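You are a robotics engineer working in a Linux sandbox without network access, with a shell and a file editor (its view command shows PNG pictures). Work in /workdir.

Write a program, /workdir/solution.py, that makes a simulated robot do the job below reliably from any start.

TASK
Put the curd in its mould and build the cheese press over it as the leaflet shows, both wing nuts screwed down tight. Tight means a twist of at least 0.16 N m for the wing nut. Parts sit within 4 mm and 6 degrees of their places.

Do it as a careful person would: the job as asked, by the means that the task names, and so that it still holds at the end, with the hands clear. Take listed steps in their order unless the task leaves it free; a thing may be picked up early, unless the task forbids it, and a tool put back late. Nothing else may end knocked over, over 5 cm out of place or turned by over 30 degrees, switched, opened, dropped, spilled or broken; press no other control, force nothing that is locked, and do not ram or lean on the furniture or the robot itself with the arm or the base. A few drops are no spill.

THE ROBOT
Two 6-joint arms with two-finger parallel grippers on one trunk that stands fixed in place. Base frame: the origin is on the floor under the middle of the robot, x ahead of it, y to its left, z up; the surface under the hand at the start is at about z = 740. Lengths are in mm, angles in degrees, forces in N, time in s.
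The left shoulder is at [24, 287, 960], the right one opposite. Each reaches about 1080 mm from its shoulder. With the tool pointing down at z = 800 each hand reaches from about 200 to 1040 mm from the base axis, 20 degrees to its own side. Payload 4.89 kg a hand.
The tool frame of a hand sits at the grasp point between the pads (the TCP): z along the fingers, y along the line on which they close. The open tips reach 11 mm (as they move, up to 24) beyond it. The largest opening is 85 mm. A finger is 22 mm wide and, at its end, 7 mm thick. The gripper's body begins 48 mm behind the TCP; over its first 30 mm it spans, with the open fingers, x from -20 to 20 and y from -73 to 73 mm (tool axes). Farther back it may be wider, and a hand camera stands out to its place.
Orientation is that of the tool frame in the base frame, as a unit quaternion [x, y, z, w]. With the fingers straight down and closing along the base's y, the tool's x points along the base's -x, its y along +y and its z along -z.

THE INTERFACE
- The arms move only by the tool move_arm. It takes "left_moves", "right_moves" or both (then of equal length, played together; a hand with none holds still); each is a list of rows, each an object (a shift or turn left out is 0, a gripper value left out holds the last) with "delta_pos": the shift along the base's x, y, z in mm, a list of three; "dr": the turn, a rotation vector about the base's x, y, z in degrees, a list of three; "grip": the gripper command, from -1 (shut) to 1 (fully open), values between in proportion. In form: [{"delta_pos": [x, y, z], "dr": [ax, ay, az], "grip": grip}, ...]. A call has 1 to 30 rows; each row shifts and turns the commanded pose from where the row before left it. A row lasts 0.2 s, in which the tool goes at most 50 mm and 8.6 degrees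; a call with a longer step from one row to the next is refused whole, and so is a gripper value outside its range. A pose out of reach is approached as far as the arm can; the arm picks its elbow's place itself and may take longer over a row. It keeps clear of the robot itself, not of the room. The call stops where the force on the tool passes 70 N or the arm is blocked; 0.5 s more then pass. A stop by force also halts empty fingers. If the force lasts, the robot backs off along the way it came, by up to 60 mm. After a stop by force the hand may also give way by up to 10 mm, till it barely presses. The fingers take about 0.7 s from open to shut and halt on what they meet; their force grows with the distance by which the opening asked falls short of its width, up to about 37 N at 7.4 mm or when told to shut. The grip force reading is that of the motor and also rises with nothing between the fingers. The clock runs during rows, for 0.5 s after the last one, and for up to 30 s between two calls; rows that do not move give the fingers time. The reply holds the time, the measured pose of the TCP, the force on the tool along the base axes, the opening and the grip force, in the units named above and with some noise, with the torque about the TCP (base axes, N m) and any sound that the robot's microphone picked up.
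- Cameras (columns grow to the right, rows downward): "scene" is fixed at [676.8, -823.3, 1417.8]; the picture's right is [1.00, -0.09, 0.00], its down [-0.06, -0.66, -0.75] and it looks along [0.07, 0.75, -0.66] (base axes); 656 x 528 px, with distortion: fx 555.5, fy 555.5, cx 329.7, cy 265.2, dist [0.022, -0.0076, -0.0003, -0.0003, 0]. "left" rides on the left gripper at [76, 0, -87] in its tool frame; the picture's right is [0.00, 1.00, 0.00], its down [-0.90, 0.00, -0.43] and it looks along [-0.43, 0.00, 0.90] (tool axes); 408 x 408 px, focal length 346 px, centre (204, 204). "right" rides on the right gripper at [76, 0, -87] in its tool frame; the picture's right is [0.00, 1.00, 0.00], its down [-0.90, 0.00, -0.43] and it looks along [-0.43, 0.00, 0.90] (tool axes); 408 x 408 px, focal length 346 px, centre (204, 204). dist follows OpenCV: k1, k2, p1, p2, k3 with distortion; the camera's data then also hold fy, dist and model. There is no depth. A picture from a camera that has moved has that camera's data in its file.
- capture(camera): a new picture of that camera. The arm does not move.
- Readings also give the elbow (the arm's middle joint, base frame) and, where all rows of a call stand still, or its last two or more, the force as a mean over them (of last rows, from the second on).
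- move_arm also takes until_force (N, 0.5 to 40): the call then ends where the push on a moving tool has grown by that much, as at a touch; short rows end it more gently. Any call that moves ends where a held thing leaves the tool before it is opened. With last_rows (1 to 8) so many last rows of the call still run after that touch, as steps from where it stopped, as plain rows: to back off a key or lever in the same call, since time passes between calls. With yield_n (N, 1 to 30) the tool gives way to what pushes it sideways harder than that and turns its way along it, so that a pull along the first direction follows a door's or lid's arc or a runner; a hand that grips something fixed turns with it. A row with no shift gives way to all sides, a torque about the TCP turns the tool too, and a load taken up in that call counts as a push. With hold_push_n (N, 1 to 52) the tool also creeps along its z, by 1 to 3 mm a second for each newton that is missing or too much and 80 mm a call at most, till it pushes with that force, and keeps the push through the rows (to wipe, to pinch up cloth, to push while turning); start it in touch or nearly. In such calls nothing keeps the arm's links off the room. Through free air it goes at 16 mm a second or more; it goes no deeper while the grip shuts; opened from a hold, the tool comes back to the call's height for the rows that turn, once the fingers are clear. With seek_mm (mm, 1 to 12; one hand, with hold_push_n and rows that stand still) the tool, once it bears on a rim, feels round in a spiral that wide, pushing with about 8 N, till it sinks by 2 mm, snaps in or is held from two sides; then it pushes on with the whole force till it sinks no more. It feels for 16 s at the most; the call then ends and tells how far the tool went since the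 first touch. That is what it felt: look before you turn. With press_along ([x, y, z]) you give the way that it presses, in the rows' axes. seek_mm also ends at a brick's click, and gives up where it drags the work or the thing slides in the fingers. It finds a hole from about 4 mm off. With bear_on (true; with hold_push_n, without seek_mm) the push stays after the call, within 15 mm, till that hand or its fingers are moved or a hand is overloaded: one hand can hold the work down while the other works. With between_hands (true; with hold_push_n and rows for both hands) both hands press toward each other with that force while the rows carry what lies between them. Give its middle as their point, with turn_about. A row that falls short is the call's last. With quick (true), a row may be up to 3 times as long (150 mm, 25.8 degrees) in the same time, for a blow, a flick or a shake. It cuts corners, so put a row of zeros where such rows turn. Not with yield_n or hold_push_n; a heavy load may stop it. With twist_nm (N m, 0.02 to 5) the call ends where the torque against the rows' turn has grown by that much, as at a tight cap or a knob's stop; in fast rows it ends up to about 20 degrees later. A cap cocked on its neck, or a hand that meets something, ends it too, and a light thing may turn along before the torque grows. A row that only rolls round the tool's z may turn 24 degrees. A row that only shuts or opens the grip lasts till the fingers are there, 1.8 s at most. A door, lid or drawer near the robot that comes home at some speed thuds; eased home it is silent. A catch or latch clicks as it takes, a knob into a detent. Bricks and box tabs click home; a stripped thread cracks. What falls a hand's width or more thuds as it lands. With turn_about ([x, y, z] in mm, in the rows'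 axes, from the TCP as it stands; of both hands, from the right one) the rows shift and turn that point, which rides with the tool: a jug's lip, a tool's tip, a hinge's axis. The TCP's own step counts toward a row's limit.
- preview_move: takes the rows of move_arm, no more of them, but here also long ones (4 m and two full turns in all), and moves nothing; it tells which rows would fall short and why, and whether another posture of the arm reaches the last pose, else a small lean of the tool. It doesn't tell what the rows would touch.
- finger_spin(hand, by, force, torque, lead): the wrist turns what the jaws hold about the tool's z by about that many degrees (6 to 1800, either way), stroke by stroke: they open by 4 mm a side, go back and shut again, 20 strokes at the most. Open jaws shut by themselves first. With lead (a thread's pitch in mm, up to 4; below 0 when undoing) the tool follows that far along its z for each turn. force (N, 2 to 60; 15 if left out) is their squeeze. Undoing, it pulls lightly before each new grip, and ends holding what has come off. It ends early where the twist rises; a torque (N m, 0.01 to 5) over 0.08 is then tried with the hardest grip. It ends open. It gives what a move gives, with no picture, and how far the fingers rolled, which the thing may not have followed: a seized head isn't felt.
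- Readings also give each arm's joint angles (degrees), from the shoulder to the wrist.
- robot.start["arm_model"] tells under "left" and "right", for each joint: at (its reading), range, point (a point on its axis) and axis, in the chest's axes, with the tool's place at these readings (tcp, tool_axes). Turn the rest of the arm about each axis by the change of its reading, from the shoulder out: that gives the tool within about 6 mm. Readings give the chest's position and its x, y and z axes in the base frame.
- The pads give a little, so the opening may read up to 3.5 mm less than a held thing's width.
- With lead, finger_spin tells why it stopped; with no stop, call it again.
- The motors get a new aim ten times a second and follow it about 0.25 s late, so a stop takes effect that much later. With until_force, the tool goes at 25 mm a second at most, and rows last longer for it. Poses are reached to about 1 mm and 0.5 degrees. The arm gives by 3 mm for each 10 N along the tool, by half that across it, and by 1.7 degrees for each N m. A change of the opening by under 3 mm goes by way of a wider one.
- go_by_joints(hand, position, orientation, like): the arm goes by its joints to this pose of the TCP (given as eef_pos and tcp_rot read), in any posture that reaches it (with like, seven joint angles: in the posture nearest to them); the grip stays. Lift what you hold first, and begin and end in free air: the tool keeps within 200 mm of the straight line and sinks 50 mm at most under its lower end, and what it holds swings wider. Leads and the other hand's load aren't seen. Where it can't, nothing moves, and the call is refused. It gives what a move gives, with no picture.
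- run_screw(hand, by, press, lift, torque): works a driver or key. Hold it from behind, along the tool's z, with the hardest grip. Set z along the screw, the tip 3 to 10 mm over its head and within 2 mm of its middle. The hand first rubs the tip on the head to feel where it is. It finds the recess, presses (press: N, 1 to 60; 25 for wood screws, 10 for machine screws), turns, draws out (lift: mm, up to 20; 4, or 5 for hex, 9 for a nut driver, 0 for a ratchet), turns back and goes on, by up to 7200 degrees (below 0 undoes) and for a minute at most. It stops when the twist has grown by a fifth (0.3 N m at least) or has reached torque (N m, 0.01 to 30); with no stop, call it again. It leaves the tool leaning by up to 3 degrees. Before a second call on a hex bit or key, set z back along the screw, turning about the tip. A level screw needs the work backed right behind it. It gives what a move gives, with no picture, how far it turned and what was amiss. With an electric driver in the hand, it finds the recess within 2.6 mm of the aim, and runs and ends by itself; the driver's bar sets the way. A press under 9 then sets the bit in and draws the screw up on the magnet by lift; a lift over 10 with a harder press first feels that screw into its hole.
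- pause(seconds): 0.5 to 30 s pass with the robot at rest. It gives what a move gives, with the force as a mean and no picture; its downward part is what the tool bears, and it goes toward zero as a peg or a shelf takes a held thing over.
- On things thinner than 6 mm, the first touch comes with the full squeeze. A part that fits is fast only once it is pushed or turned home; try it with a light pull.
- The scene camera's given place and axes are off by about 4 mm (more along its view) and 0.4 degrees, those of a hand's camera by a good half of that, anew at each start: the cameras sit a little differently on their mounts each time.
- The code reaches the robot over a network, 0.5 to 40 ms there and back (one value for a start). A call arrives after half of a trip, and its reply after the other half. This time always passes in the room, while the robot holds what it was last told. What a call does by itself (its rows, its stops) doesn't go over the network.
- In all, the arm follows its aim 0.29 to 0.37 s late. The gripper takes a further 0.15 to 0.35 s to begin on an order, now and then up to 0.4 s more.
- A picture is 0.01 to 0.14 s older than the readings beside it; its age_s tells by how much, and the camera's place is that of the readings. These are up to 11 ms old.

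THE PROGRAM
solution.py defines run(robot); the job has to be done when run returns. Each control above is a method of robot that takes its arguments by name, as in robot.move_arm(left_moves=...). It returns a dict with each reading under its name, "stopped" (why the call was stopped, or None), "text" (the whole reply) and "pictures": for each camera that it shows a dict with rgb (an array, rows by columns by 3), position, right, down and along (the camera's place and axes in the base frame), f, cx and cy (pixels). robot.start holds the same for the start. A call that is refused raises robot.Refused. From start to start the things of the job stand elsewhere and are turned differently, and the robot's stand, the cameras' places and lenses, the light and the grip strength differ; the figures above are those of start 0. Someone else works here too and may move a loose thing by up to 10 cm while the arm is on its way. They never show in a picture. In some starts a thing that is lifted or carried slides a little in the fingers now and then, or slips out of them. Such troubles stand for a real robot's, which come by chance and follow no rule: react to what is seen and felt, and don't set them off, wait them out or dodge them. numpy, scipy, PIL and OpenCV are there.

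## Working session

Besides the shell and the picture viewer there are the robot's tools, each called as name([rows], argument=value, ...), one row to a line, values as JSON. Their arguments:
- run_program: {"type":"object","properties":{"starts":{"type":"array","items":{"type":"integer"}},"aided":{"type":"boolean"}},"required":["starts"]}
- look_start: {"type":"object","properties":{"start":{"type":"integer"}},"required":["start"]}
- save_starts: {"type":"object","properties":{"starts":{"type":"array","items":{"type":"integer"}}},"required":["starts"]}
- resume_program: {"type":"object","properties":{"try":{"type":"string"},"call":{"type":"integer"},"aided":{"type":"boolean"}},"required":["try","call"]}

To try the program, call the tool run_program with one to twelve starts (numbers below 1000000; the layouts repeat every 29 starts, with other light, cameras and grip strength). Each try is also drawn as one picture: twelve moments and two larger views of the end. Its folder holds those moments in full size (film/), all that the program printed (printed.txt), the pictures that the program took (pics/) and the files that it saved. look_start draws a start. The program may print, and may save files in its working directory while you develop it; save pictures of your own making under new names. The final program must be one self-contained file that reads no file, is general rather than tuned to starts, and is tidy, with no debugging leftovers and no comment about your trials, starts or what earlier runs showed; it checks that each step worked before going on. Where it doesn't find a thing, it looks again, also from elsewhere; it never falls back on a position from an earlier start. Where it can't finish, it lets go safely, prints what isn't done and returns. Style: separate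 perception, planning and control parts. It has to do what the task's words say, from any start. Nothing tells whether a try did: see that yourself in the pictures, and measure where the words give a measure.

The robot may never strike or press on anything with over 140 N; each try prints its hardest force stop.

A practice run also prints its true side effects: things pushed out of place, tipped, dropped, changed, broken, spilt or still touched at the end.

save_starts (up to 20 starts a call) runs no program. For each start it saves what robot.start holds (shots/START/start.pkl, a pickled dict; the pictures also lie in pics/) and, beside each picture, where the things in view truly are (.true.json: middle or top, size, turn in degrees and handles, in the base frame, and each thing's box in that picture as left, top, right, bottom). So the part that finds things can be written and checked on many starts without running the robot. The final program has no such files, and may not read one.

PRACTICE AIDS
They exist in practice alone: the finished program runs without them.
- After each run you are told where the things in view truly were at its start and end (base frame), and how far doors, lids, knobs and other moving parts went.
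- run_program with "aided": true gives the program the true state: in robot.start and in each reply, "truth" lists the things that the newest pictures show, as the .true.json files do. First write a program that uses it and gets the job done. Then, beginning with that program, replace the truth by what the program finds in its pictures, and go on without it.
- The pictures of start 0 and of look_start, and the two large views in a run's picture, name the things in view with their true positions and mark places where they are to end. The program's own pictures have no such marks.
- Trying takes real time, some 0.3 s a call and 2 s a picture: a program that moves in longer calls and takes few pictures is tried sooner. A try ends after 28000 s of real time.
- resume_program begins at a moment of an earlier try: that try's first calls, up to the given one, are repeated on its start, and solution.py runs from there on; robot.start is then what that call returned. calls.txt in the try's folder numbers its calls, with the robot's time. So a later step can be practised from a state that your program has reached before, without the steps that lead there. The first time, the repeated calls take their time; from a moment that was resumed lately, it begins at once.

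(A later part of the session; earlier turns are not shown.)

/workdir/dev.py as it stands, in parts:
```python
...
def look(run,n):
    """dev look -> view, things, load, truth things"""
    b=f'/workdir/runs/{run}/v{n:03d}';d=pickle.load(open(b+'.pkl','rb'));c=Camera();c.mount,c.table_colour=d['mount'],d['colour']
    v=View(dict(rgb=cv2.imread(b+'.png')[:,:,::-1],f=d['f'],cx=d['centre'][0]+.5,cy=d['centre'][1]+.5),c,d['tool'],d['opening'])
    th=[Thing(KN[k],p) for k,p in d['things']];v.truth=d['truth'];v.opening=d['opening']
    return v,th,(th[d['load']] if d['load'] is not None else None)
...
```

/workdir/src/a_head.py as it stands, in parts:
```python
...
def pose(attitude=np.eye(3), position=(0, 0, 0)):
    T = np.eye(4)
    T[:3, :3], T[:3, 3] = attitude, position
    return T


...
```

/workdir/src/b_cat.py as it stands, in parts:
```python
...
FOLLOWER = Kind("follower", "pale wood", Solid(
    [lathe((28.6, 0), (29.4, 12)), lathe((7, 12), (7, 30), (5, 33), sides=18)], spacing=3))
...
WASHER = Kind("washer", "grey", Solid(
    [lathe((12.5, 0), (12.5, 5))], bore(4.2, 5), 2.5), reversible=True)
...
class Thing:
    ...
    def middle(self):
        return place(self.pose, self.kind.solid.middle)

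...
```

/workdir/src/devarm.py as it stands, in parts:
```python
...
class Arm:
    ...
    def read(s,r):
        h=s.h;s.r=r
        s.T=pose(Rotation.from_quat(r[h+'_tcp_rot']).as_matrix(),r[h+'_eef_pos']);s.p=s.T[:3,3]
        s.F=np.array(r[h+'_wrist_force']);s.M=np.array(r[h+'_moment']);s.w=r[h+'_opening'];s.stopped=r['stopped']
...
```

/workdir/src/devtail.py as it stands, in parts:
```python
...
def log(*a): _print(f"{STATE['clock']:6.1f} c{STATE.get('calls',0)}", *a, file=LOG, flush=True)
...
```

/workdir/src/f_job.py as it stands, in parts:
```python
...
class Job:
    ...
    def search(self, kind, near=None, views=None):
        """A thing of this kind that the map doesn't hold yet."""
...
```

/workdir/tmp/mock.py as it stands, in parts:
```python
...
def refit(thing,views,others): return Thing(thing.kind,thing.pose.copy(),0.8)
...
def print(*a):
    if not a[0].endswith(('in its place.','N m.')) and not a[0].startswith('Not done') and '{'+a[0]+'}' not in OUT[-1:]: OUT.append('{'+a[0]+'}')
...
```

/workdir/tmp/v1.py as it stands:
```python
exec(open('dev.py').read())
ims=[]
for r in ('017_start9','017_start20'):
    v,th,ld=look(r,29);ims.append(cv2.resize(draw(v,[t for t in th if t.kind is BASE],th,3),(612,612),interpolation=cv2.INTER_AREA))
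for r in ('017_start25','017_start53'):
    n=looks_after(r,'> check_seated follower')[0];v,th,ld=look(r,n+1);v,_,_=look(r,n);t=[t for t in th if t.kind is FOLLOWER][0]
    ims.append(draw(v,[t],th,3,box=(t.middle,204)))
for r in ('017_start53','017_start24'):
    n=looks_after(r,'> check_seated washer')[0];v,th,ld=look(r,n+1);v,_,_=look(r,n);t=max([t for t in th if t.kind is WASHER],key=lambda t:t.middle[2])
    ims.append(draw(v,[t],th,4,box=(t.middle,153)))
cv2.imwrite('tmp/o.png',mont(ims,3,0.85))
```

View /workdir/tmp/o.png

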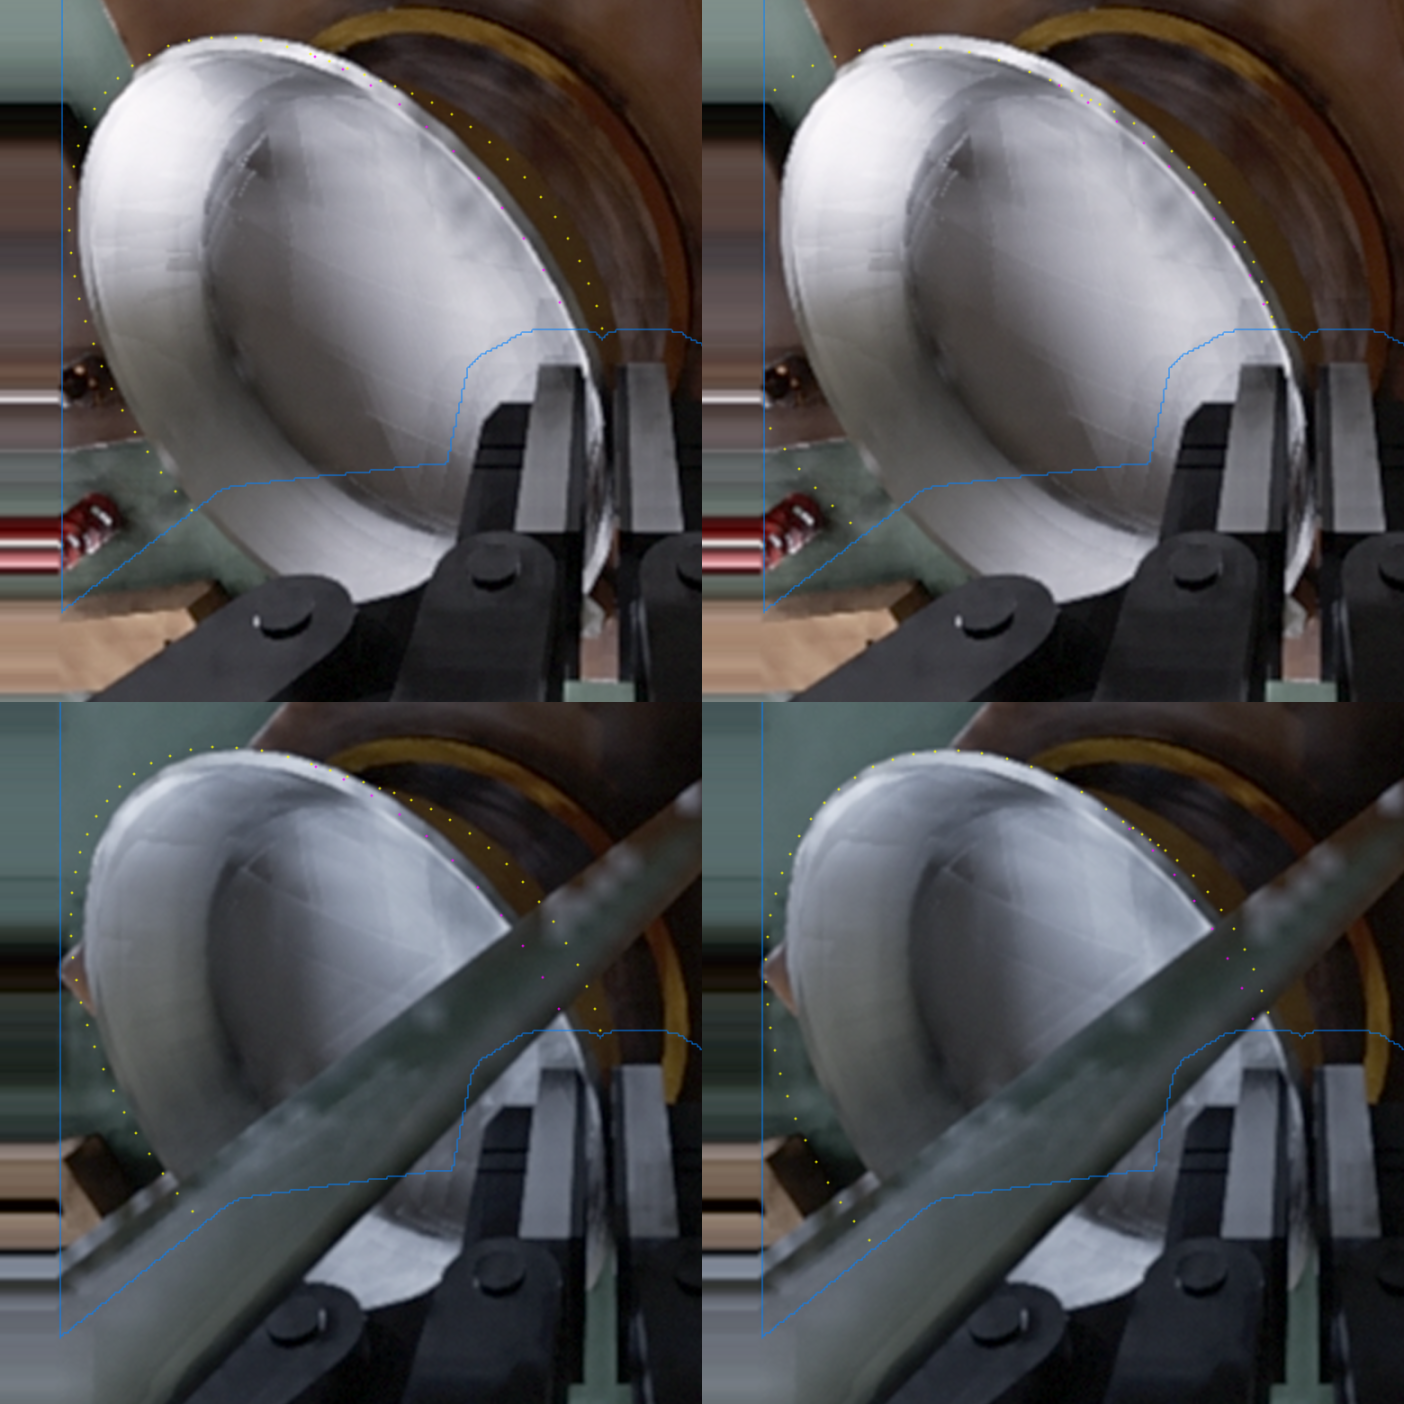

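```bash
cd /workdir && export OMP_NUM_THREADS=1 OPENBLAS_NUM_THREADS=1; sed -i "s/check_seated follower/check_seated +follower/; s/check_seated washer/check_seated +washer/" tmp/v1.py; python3 tmp/v1.py && echo ok
```

```text
Traceback (most recent call last):
  File "/workdir/tmp/v1.py", line 6, in <module>
    n=looks_after(r,'> check_seated +follower')[0];v,th,ld=look(r,n+1);v,_,_=look(r,n);t=[t for t in th if t.kind is FOLLOWER][0]
                                                                                         ~~~~~~~~~~~~~~~~~~~~~~~~~~~~~~~~~~~~~^^^
IndexError: list index out of range
```

```bash
cd /workdir && export OMP_NUM_THREADS=1 OPENBLAS_NUM_THREADS=1; python3 - <<'EOF'
s=open('tmp/v1.py').read()
s=s.replace("v,th,ld=look(r,n+1);v,_,_=look(r,n);t=[t for t in th if t.kind is FOLLOWER][0]","v,th,ld=look(r,n);t=[t for t in th if t.kind is FOLLOWER][0];t.pose[2,3]=836;t.pose=refit(t,[v],th).pose")
s=s.replace("v,th,ld=look(r,n+1);v,_,_=look(r,n);t=max([t for t in th if t.kind is WASHER],key=lambda t:t.middle[2])","v,th,ld=look(r,n);t=max([t for t in th if t.kind is WASHER],key=lambda t:t.middle[2]);t.pose[2,3]=944;t.pose=refit(t,[v],th).pose")
open('tmp/v1.py','w').write(s)
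EOF
python3 tmp/v1.py && echo ok
```

```text
ok
```

View /workdir/tmp/o.png

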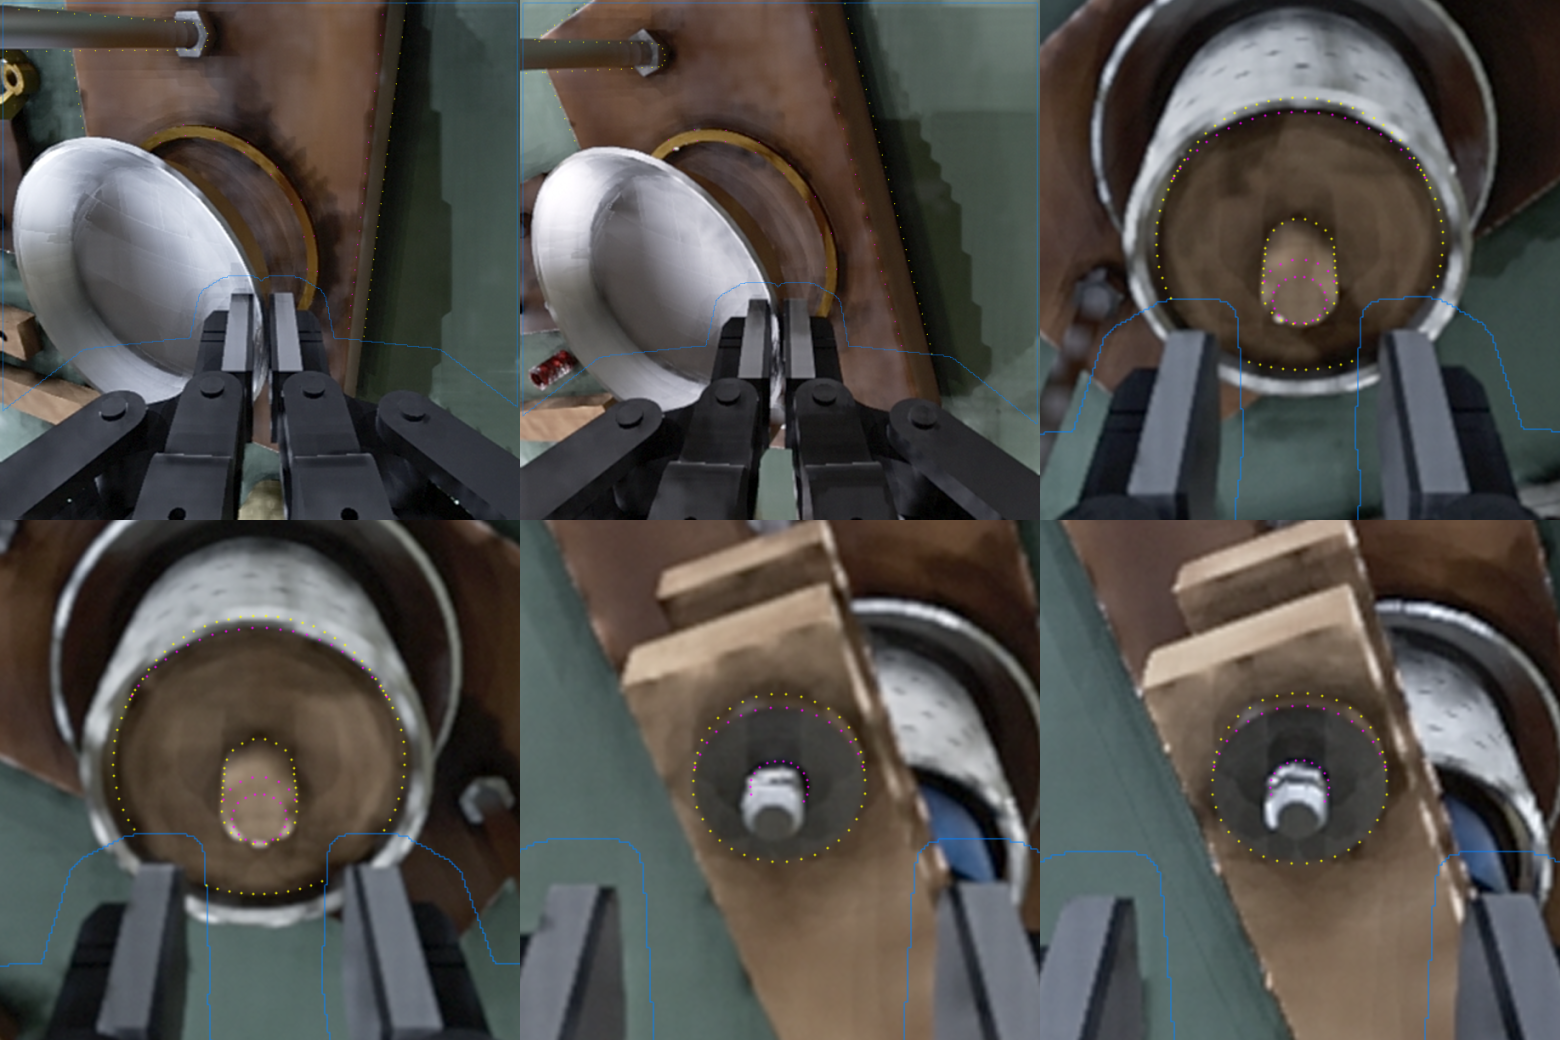

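```bash
cd /workdir && cat > tmp/sum.py <<'EOF'
import sys,glob,re
for pat in sys.argv[1:]:
  for d in sorted(glob.glob(f'/workdir/runs/{pat}*')):
    o=[];t=0
    for l in open(d+'/log.txt'):
        m=re.match(r'\s*([\d.]+) c(\d+)\s+(.*)',l)
        if not m: o.append('EXC '+l.strip()[-90:]) if 'Error' in l else 0;continue
        t,c,s=m.groups()
        if s.startswith('> fill'): o.append(f'\n  ' if 0 else '|')
        elif s.startswith('> pinch'): o.append(s.split()[2][:4] if s.split()[2]!='wing' else 'nut')
        elif s.startswith('> put_on'): o.append('p')
        elif s.startswith('> set_down'): o.append('D')
        elif s.startswith('> search'): o.append('S')
        elif s.startswith('> sweep') and float(t)>100: o.append('W')
        elif s.startswith('> inspect'): o.append('i')
        elif s.startswith('> tighten'): o.append('T')
        elif 'seek_mm' in s: o.append('k')
        elif s.startswith('##') and 'is in its place' not in s and 'Not done' not in s: o.append(f'<{float(t):.0f} '+s[3:].replace('The ','').replace('A wing nut holds against ','').rstrip('.')[:42]+'>')
        if re.search('thud|crack|click',s): o.append(f'[{float(t):.0f} SOUND]')
        if 'blocked' in s or 'passed' in s: o.append(f'[{float(t):.0f} BLOCK]')
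    print(d.split('/')[-1][4:],f'{float(t):.0f}s',re.sub(r'(?<=\b[pikSDW]) (?=[pikSDW]\b)','',' '.join(o)))
EOF
python3 tmp/sum.py 017 | grep -v start9
```

```text
start20 1606s SiSiSiSi | pan p <220 base is no longer where it was> DiSi | pan p | moul p | curd p | foll pi | push p | bar p | spri pp | spri <627 spring is no longer where it was> Si | spri Di | spri pk | bar p | wash p | wash pk | nut p | nut p <1181 0.21 N m> T <1189 base is no longer where it was> SiiiWiiiWiiiWiii <1601 job has to stop: a base is nowhere to be s>
start22 1682s SiiSiWiSiSi | pan pi | moul p | curd p | foll pi | push p | bar p | spri p | spri pppp <675 spring would not go into its place> Di | spri pkpk | bar pk | wash pk | wash pk | nut pppp <1137 0.27 N m> | nut Di | nut p <1220 base is no longer where it was> DiSiiiWiiiWiiiWiii <1676 job has to stop: a base is nowhere to be s>
start24 1017s SiSiSiSi | pan p | moul p | curd p | foll pi | push p | bar pp | spri p | spri pk | bar p | wash pk | wash p | nut p | nut p T <962 0.21 N m> <991 0.34 N m> <1009 0.27 N m> <1017 press is built and tight>
start25 912s SiSiSiSiiiWi | pan p | moul p | curd p | foll pi <469 follower is not to be seen in its place> SiiiWiiiWiiiWiii <904 job has to stop: a follower is nowhere to >
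start4 1221s SiSiSiSi | pan p | moul p | curd p | foll ppi | push p | bar p | spri pk | spri Di | spri pk | nut Di | bar p | wash pk | wash pk | nut p <932 0.25 N m> | nut p <964 base is no longer where it was> DiSii | nut p <1212 0.30 N m> T <1221 press is built and tight>
start53 1150s SiSiSiSi | pan p | moul p | curd p | foll pi | push p | bar pk | spri pkpk | spri pk | bar p | wash pi | wash <698 washer is not between the fingers> Sii | wash pk | nut p <960 0.26 N m> | nut p T <1119 0.24 N m> <1142 0.40 N m> <1150 press is built and tight>
start54 1466s SiSiSiSi | pan p | moul <238 mould is no longer where it was> Si | moul p | curd p | foll pi | push p | bar p | spri pk | spri p | bar pk | wash p <666 washer has slipped from the fingers> Si | wash p | wash <765 washer did not sit right in the fingers> Si | wash p | nut p | nut p <1059 base is no longer where it was> DiSii | nut p <1318 0.25 N m> T <1333 base is no longer where it was> Sii T <1440 0.23 N m> <1458 0.21 N m> <1466 press is built and tight>
```

```bash
cd /workdir && wc -l src/*.py && cat src/f_job.py
```

```text
   170 src/a_head.py
   157 src/b_cat.py
   243 src/c_see.py
   262 src/c_tfind.py
   444 src/d_plan.py
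    43 src/devarm.py
    62 src/devtail.py
   108 src/e_arm.py
   503 src/f_job.py
    92 src/kin.py
    77 src/t1.py
    19 src/t2.py
    40 src/t3.py
    34 src/t4.py
    25 src/t5.py
  2279 total


SURVEY = [(545, 150), (790, 150), (790, 430), (545, 430)]  # for the left arm; mirrored for the right
SURVEY_HEIGHT = 1070.0
TIGHT = 0.24  # N m, half as much again as the task asks
TRIES = 9


class Job:
    """Finds the parts and builds the press, mending what goes wrong on the way."""

    def __init__(self, robot):
        self.arms = {arm.link: arm for arm in (Arm(robot, "left"), Arm(robot, "right"))}
        self.seats = leaflet()
        self.bench = None
        self.missing = []
        self.tight = []
        self.setbacks = 0

    def do(self):
        self.survey()
        self.persist(self.bring_base_within_reach)
        for seat in self.seats:
            self.persist(self.fill, seat)
            print(f"The {seat.kind.name} is in its place.")
        self.persist(self.tighten)

    def persist(self, step, *arguments):
        """Repeats a step till it tells that it is done, setting things right after each mishap."""
        self.setbacks = 0
        for _ in range(TRIES):
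            try:
                self.recover()
                if step(*arguments):
                    return
            except Mishap as mishap:
                print(f"{mishap}.")
                self.setbacks += 1
        raise Stuck("a step has failed too often")

    def recover(self):
        """Empties the hands and finds whatever is no longer where it was."""
        self.empty_hands()
        while self.missing:
            thing = self.missing[0]
            if thing in self.bench.things:
                self.bench.things.remove(thing)
            self.update(thing, self.search(thing.kind, thing.middle))
            self.bench.things.append(self.missing.pop(0))

    def empty_hands(self):
        for arm in self.arms.values():
            if arm.load:
                arm.pause()
                self.missing += [arm.load] * (arm.load not in self.missing)
                if arm.opening < 1.5 or arm.feel(shifted(arm.tool, 25 * UP), 2 * FIRM):
                    self.let_go(arm, arm.grasp.opening)
                    continue
                arm.grasp.start = arm.load.pose
                goal = plan_rest(self.bench, arm.load, arm.grasp, arm.link)
                if goal is None:
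                    raise Stuck(f"there is no room to put the {arm.load.kind.name} down")
                self.set_down(arm, goal)

    def lose(self, thing, why):
        """Notes that a thing has to be looked for, and gives the mishap to raise."""
        self.missing.append(thing)
        return Mishap(f"The {thing.kind.name} {why}")

    @property
    def base(self):
        return self.bench.all_of(BASE)[0]

    @property
    def built(self):
        return [seat.part for seat in self.seats if seat.part]

    @property
    def loose(self):
        return [thing for thing in self.bench.things
                if thing.kind in GRIPS and thing.kind is not BASE and thing not in self.built]

    @property
    def sure(self):
        """The grade from which a sighting is believed; less is asked after each setback."""
        return max(0.35, 0.5 - 0.03 * self.setbacks)

    # Getting about

    def travel(self, arm, goal, opening=None):
        for other in self.arms.values():
            if other is not arm:
                self.park(other)
        self.go(arm, goal, opening)

    def go(self, arm, goal, opening):
        floor = TABLE + (45 if arm.load else 100) + 10 * self.setbacks
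        if self.bench and self.bench.all_of(BASE):
            route = plan_route(self.bench, arm.link, arm.tool, goal,
                               max(arm.opening, opening or 0), floor, arm.load)
        else:
            route = plan_high_route(arm.link, arm.tool, goal)
        arm.follow(route, opening)

    def park(self, arm):
        spot_aside = pose(down(0), (450, 480 * arm.link.side, SURVEY_HEIGHT))
        if np.abs(arm.tool - spot_aside).max() > 20:
            self.go(arm, spot_aside, None)

    # Finding things

    def views_from(self, arm, tools):
        views = []
        for tool in tools:
            self.travel(arm, arm.link.drawn_in(tool), WIDE_OPEN)
            views.append(arm.look())
        return views

    def sweep(self, number):
        """Pictures of the whole table; each further sweep takes them from other places and sides."""
        turn, shift = [(0, (20, 20)), (70, (-50, 70)), (-70, (40, -70))][number]
        views = []
        for link, arm in self.arms.items():
            views += self.views_from(arm, [
                pose(down(turn), (x + shift[0] * bool(number), link.side * y + shift[1], SURVEY_HEIGHT))
                for x, y in SURVEY])
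        return views

    def survey(self):
        """Makes the map of the bench, and fits the cameras' mounts to the things on it."""
        wanted = {kind: 1 for kind in (BASE, BOARD, SAUCER, PAN, MOULD, CURD, FOLLOWER, PUSHER)}
        wanted.update({BAR: 2, WASHER: 2})
        views = self.sweep(0)
        for arm in self.arms.values():
            own = [view for view in views if view.camera is arm.camera]
            arm.camera.learn_colour(own)
            find_pads(own[0])
        bench = self.bench = Bench(views)
        bench.enter_standing(wanted, views)
        for number in (1, 2):
            if any(len(bench.all_of(kind)) < wanted[kind] for kind in wanted if kind is not WASHER):
                views += self.sweep(number)
                bench.enter_standing(wanted, views)
        if not bench.all_of(BASE):
            raise Stuck("the base is nowhere to be seen")
        bench.enter_fixtures(views)
        near = []
        for link, arm in self.arms.items():
            near += self.views_from(arm, plan_calibration(link, self.base))
        fit([thing for thing in bench.things if thing.kind is not PEG], views + near, RESTING,
            bench.things, spans=(5, 4, 3, 3, 2, 2), cameras=[arm.camera for arm in self.arms.values()])
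        for kind in dict.fromkeys(seat.kind for seat in self.seats):
            while len(bench.all_of(kind)) < sum(seat.kind is kind for seat in self.seats):
                bench.things.append(self.search(kind, views=views))

    def inspect(self, guess):
        """The thing near a guess, as pictures from several sides show it."""
        plans = {link: plan_views(self.bench, link, guess) for link in self.arms}
        link = min(plans, key=lambda link: apart(link.shoulder, guess.middle) - 300 * len(plans[link]))
        views = self.views_from(self.arms[link], plans[link])
        return recognise(guess, views, self.bench.things) if views else Thing(guess.kind, guess.pose)

    def lookouts(self, near, views):
        """Sets of pictures to search in: those at hand, from around a point, and of the whole table."""
        if views:
            yield views
        if near is not None:
            link = min(self.arms, key=lambda link: apart(link.shoulder, near))
            yield self.views_from(self.arms[link], plan_lookouts(self.bench, link, near))
        for number in range(3):
            yield self.sweep(number)

    def search(self, kind, near=None, views=None):
        """A thing of this kind that the map doesn't hold yet."""
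        finds = []
        for pictures in self.lookouts(near, views):
            for guess in self.bench.fresh_guesses(kind, pictures)[:3]:
                thing = self.inspect(guess)
                if not self.bench.is_taken(thing):
                    finds.append(thing)
                    if thing.quality > self.sure + 0.08:
                        return thing
        best = max(finds, key=lambda thing: thing.quality, default=None)
        if best is None or best.quality < self.sure - 0.05:
            raise Stuck(f"a {kind.name} is nowhere to be seen")
        return best

    def update(self, thing, seen):
        """Takes over a thing's new pose; what is built on the base goes along with it."""
        if thing.kind is BASE:
            ends = [seen.pose, seen.pose @ pose(spin(UP, 180))]
            seen.pose = max(ends, key=lambda end: end[:3, 0] @ thing.pose[:3, 0])
            for part in self.built:
                part.pose = seen.pose @ inverse(thing.pose) @ part.pose
        thing.pose, thing.quality = seen.pose, seen.quality

    def confirm(self, thing, view):
        """Whether the view shows the thing about where it should be. Its pose is corrected,
        unless a poor view merely agrees with it."""
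        seen = refit(thing, [view], self.bench.things)
        found = seen.quality > self.sure - 0.12 * (thing.kind is BASE)
        if found and (seen.quality > 0.68 or apart(seen.corners, thing.corners).max() > 2.5):
            self.update(thing, seen)
        return found

    # Handling things

    def reach_round(self, arm, tool):
        """Brings the open fingers in from where they stand ready, and tells whether they got there."""
        arm.settle(backed(tool, APPROACH), 0.9)
        arm.feel(tool, 5)
        return np.linalg.norm(arm.tool[:3, 3] - tool[:3, 3]) < 4

    def pinch(self, thing, grasp):
        """Closes a hand on the thing, looking twice on the way in that it is still there."""
        arm, alike = self.arms[grasp.link], inverse(thing.pose) @ grasp.start

        def tool():
            return thing.pose @ alike @ grasp.hold

        self.travel(arm, backed(tool(), APPROACH), grasp.opening)
        if not self.confirm(thing, arm.look()):
            raise self.lose(thing, "is no longer where it was")
        self.bench.failed_grasps.append(tool())
        if not (self.reach_round(arm, tool()) and self.confirm(thing, arm.look())):
            arm.back_off()
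            raise self.lose(thing, "is not between the fingers")
        arm.settle(tool(), 0.7)
        miss = place(inverse(arm.tool), tool()[:3, 3])
        arm.open_to(0)
        if not arm.is_pinching(grasp.width):
            self.let_go(arm, grasp.opening)
            raise self.lose(thing, "did not sit right in the fingers")
        self.bench.failed_grasps.pop()
        grasp.hold = grasp.hold @ pose(position=-miss * [1, 0, 1] * (thing.kind is not PAN))
        return arm

    def pick_up(self, thing, grasp):
        arm = self.pinch(thing, grasp)
        arm.load, arm.grasp = thing, grasp
        if arm.feel(shifted(arm.tool, 15 * UP), 2 * FIRM):
            raise Mishap(f"The {thing.kind.name} does not come away")
        return arm

    def let_go(self, arm, opening):
        arm.open_to(opening)
        arm.back_off()

    def check_hold(self, arm, view):
        """Whether the view shows how the load sits in the fingers; if so, the grasp is corrected."""
        seen = refit_held(arm.load, view, self.bench.things)
        if seen.quality > self.sure - 0.1:
            arm.load.pose, arm.grasp.hold = seen.pose, inverse(seen.pose) @ arm.tool
        return arm.load.pose is seen.pose

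    def sink(self, arm, level, force):
        """Lowers the load straight down to a level, and tells whether it has touched before that."""
        return arm.feel(shifted(arm.tool, UP * (TABLE + level - arm.load.pose[2, 3])), force)

    def set_down(self, arm, goal):
        """Puts the load on the table, where it then has to be looked at afresh."""
        thing, grasp = arm.load, arm.grasp
        self.travel(arm, shifted(goal @ grasp.hold, 30 * UP))
        self.check_hold(arm, arm.look())
        arm.settle(shifted(goal @ grasp.hold, 25 * UP), 1.5)
        arm.feel(shifted(arm.tool, -30 * UP), LIGHT)
        self.missing += [thing] * (thing not in self.missing)
        self.let_go(arm, grasp.opening)
        seen = self.inspect_again(thing)
        if seen.quality > self.sure + 0.08:
            self.update(thing, seen)
            self.missing.remove(thing)

    def inspect_again(self, thing):
        self.bench.things.remove(thing)
        try:
            return self.inspect(Thing(thing.kind, levelled(thing.pose, thing.middle)))
        finally:
            self.bench.things.append(thing)

    def lay_out(self, thing, avoided=()):
        """Moves a part to open table, handy for the arm that will build it in; tells whether it could."""
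        seat = next(seat for seat in self.seats if seat.kind is thing.kind and not seat.part)
        able = self.able(seat) or {link: apart(link.shoulder, self.base.middle) for link in self.arms}
        plan = plan_laying_out(self.bench, self.arms, thing, min(able, key=able.get), avoided)
        if plan:
            self.set_down(self.pick_up(thing, plan[0]), plan[1])
        return bool(plan)

    # Building

    def bring_base_within_reach(self):
        """Draws the base nearer by one of its rods, if a hand can't get over the other."""
        base = self.base
        plan = plan_drag(self.bench, self.arms, base, self.loose)
        if plan is None:
            raise Stuck("the base is out of reach")
        shift, in_the_way = plan
        if not shift.any():
            return True
        if in_the_way:
            if not any(self.lay_out(thing, sweep_of(base, shift)) for thing in in_the_way):
                raise self.lose(in_the_way[0], "is in the way of the base")
            return False
        plan = plan_plain_grasp(self.bench, dict.fromkeys(self.arms, 0), base)
        if plan is None:
            raise Stuck("the base is out of reach")
        arm = self.pinch(base, plan[1])
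        arm.feel(shifted(arm.tool, shift), 25)
        self.let_go(arm, plan[1].opening)
        base.pose = shifted(base.pose, shift)
        self.missing.append(base)
        return False

    def target(self, seat):
        """The pose of the part in its seat."""
        centre = next((part for part in self.built if part.kind is seat.centred_on), self.base)
        x, y, _ = place(centre.pose, (seat.x, 0, 0))
        return pose(self.base.pose[:3, :3], (x, y, TABLE + seat.level))

    def able(self, seat):
        ignored = self.built + self.bench.all_of(seat.kind)
        return builders(self.bench, self.arms, seat, self.target(seat), ignored)

    def fetch(self, seat):
        """Picks up a part as it is built in and gives the arm; or moves one to make that possible."""
        able, loose = self.able(seat), self.loose
        if not able:
            raise Stuck(f"no hand can reach the place of the {seat.kind.name}")
        plans = {part: plan_plain_grasp(self.bench, able, part) for part in loose if part.kind is seat.kind}
        parts = sorted(plans, key=lambda part: (plans[part] or [100])[0] + 20 * len(burdens(part, loose)))
        part = parts[0]
        movers = burdens(part, loose)
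        if not plans[part]:
            movers += parts + [other for other in loose if other not in parts and other.gap(part, 40) < 40]
        if any(self.lay_out(mover) for mover in movers):
            return None
        if not plans[part]:
            raise self.lose(part, "lies where no hand can take it")
        return self.pick_up(part, plans[part][1])

    def fill(self, seat):
        """Brings a part to its seat, and tells whether it has got that far."""
        arm = self.fetch(seat)
        if arm is None:
            return False
        part = arm.load
        if not any(self.put_on(arm, seat) for _ in range(4)):
            raise Mishap(f"The {seat.kind.name} would not go into its place")
        if seat.kind is NUT:
            seat.part = part
            self.screw(arm, seat, seat.level + 1.5)
            return True
        self.let_go(arm, arm.grasp.width + 10)
        self.check_seated(arm, part, seat)
        seat.part = part
        return True

    def put_on(self, arm, seat):
        """One go at bringing the load from above into its seat; tells whether it is there."""
        part, grasp = arm.load, arm.grasp
        seating = seatings(self.bench, arm.link, seat, self.target(seat), grasp.hold, self.built + [part])
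        if seating is None:
            raise Mishap(f"The {seat.kind.name} sits badly in the fingers")

        def tool_at(level):
            goal = self.target(seat) @ pose(spin(UP, seating[1]))
            return shifted(goal @ grasp.hold, UP * (level - seat.level))

        self.travel(arm, tool_at(seat.entry + 24))
        view = arm.look()
        if not self.check_hold(arm, view):
            raise Mishap(f"The {seat.kind.name} has shifted in the fingers")
        if not self.confirm(self.base, view):
            raise self.lose(self.base, "is no longer where it was")
        if seat.centred_on is MOULD:
            self.confirm(self.built[1], view)
        if not arm.feel(tool_at(seat.entry + 3), LIGHT):
            arm.settle(tool_at(seat.entry + 3), 0.35 if seat.on_rod else 0.6)
            if self.start_nut(arm, seat) if seat.kind is NUT else self.lower(arm, seat):
                return True
        if self.sink(arm, seat.entry + 15, 2 * FIRM):
            raise Mishap(f"The {seat.kind.name} is jammed")
        return False

    def lower(self, arm, seat):
        """Lets the load down past its entry, and tells whether it has got as far as it should."""
        if self.sink(arm, seat.entry - 5, LIGHT) and seat.on_rod:
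            arm.seek()
        level = max(seat.level, seat.tips_above - lowest(arm.grasp.hold, arm.grasp.width))
        rests = level == seat.level and not seat.x
        self.sink(arm, level - 3 * rests + 0.5, FIRM if seat.on_rod else LIGHT)
        if arm.load.pose[2, 3] - TABLE > level + 2.5:
            self.check_hold(arm, arm.look())
        return arm.load.pose[2, 3] - TABLE < level + 2.5

    def check_seated(self, arm, part, seat):
        """Makes sure by eye that the part sits in its place."""
        def is_seated():
            off = part.pose[:3, 3] - self.target(seat)[:3, 3]
            lean = 1.5 if part.kind is PAN else 5
            return apart(off, (0, 0)) < 3 and abs(off[2]) < 3 + 4 * bool(seat.x) and part.tilt < lean

        view = arm.look()
        self.confirm(self.base, view)
        part.pose = pose(levelled(part.pose, part.middle)[:3, :3], self.target(seat)[:3, 3])
        if part.kind is CURD and shows_top(part, view):
            return
        seen = refit(part, [view], self.bench.things)
        self.update(part, seen)
        if seen.quality > self.sure + 0.2 * (part.kind is PAN) and is_seated():
            return
        seen = self.inspect_again(part)
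        if seen.quality < self.sure - 0.1:
            raise self.lose(part, "is not to be seen in its place")
        self.update(part, seen)
        if not is_seated():
            raise Mishap(f"The {part.kind.name} is off its place")

    def start_nut(self, arm, seat):
        """Turns the nut on the rod's tip, and tells by a light pull whether the thread has caught."""
        self.sink(arm, seat.entry - 5, LIGHT)
        for _ in range(3):
            arm.roll(90, 16, hold_push_n=4)
        on_rod = arm.tool
        if not arm.feel(shifted(on_rod, 4 * UP), LIGHT):
            return False
        arm.play(rows_between(arm.tool, on_rod, 4))
        arm.load = None
        return True

    def screw(self, arm, seat, level):
        """Turns the nut between the fingers by half turns, down to a level or till it is tight,
        and lets go of it. Gives the angle that it has turned."""
        nut, hold, total = seat.part, TURNING_HOLD, 0.0
        while nut.pose[2, 3] - TABLE > level and seat not in self.tight:
            if arm.link.turn_left(arm.tool) < 150:
                arm.open_to(TURNING_OPENING)
                arm.roll(-180, 23, sink=arm.tool[2, 3] - (nut.pose @ hold)[2, 3])
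                arm.open_to(0)
            if not arm.is_pinching(GRIPS[NUT][0].width):
                self.let_go(arm, TURNING_OPENING)
                raise Mishap("The wing nut did not sit right in the fingers")
            before = arm.link.turn_left(arm.tool)
            stroke, free = min(180, before), nut.pose[2, 3] - TABLE > seat.level + 2
            stopped = arm.roll(stroke, 23 if free else 10, PITCH * stroke / 360, twist_nm=TIGHT)
            stroke = before - arm.link.turn_left(arm.tool)
            nut.pose = nut.pose @ pose(spin(UP, -stroke), (0, 0, -PITCH * stroke / 360))
            total += stroke
            if stopped and self.bear_on(arm):
                self.tight.append(seat)
        self.let_go(arm, TURNING_OPENING)
        return total

    def bear_on(self, arm):
        """Leans on the nut a little further, and tells whether it holds against the twist."""
        for _ in range(6):
            arm.pause()
            if arm.twist > 0.85 * TIGHT:
                print(f"A wing nut holds against {arm.twist:.2f} N m.")
                return True
            arm.roll(min(2, arm.link.turn_left(arm.tool)), 2)
        return False

    def tighten(self):
        """Turns the two nuts in turn, so that the bars stay level, till neither gives any more."""
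        nuts = [seat for seat in self.seats if seat.kind is NUT]
        for seat in nuts * 8:
            if seat not in self.tight:
                grasp = plan_turning_grasp(self.bench, self.arms, seat.part, self.built)
                if grasp is None:
                    raise Stuck("no hand can reach a wing nut")
                arm, alike = self.arms[grasp.link], inverse(seat.part.pose) @ grasp.start
                self.travel(arm, backed(grasp.start @ grasp.hold, APPROACH), grasp.opening)
                if not self.confirm(self.base, arm.look()):
                    raise self.lose(self.base, "is no longer where it was")
                if not self.reach_round(arm, seat.part.pose @ alike @ grasp.hold):
                    arm.back_off()
                    raise Mishap("The fingers have met the wing nut")
                arm.open_to(0)
                if self.screw(arm, seat, seat.part.pose[2, 3] - TABLE - 2 * PITCH + 0.1) > 90:
                    self.tight = [other for other in self.tight if other is seat]
        return len(self.tight) == len(nuts)

    def finish(self):
        """Takes the hands clear, and tells what is left undone."""
        for step in [self.empty_hands] + [lambda arm=arm: self.park(arm) for arm in self.arms.values()]:
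            try:
                step()
            except (Mishap, Stuck) as trouble:
                print(f"While clearing the hands: {trouble}.")
        undone = [f"fitting a {seat.kind.name}" for seat in self.seats if not seat.part]
        undone += ["tightening a wing nut"] * (2 - len(self.tight))
        print("Not done: " + ", ".join(undone) + "." if undone else "The press is built and tight.")


def run(robot):
    job = Job(robot)
    try:
        job.do()
    except (Mishap, Stuck, robot.Refused) as reason:
        print(f"The job has to stop: {reason}.")
    job.finish()
```

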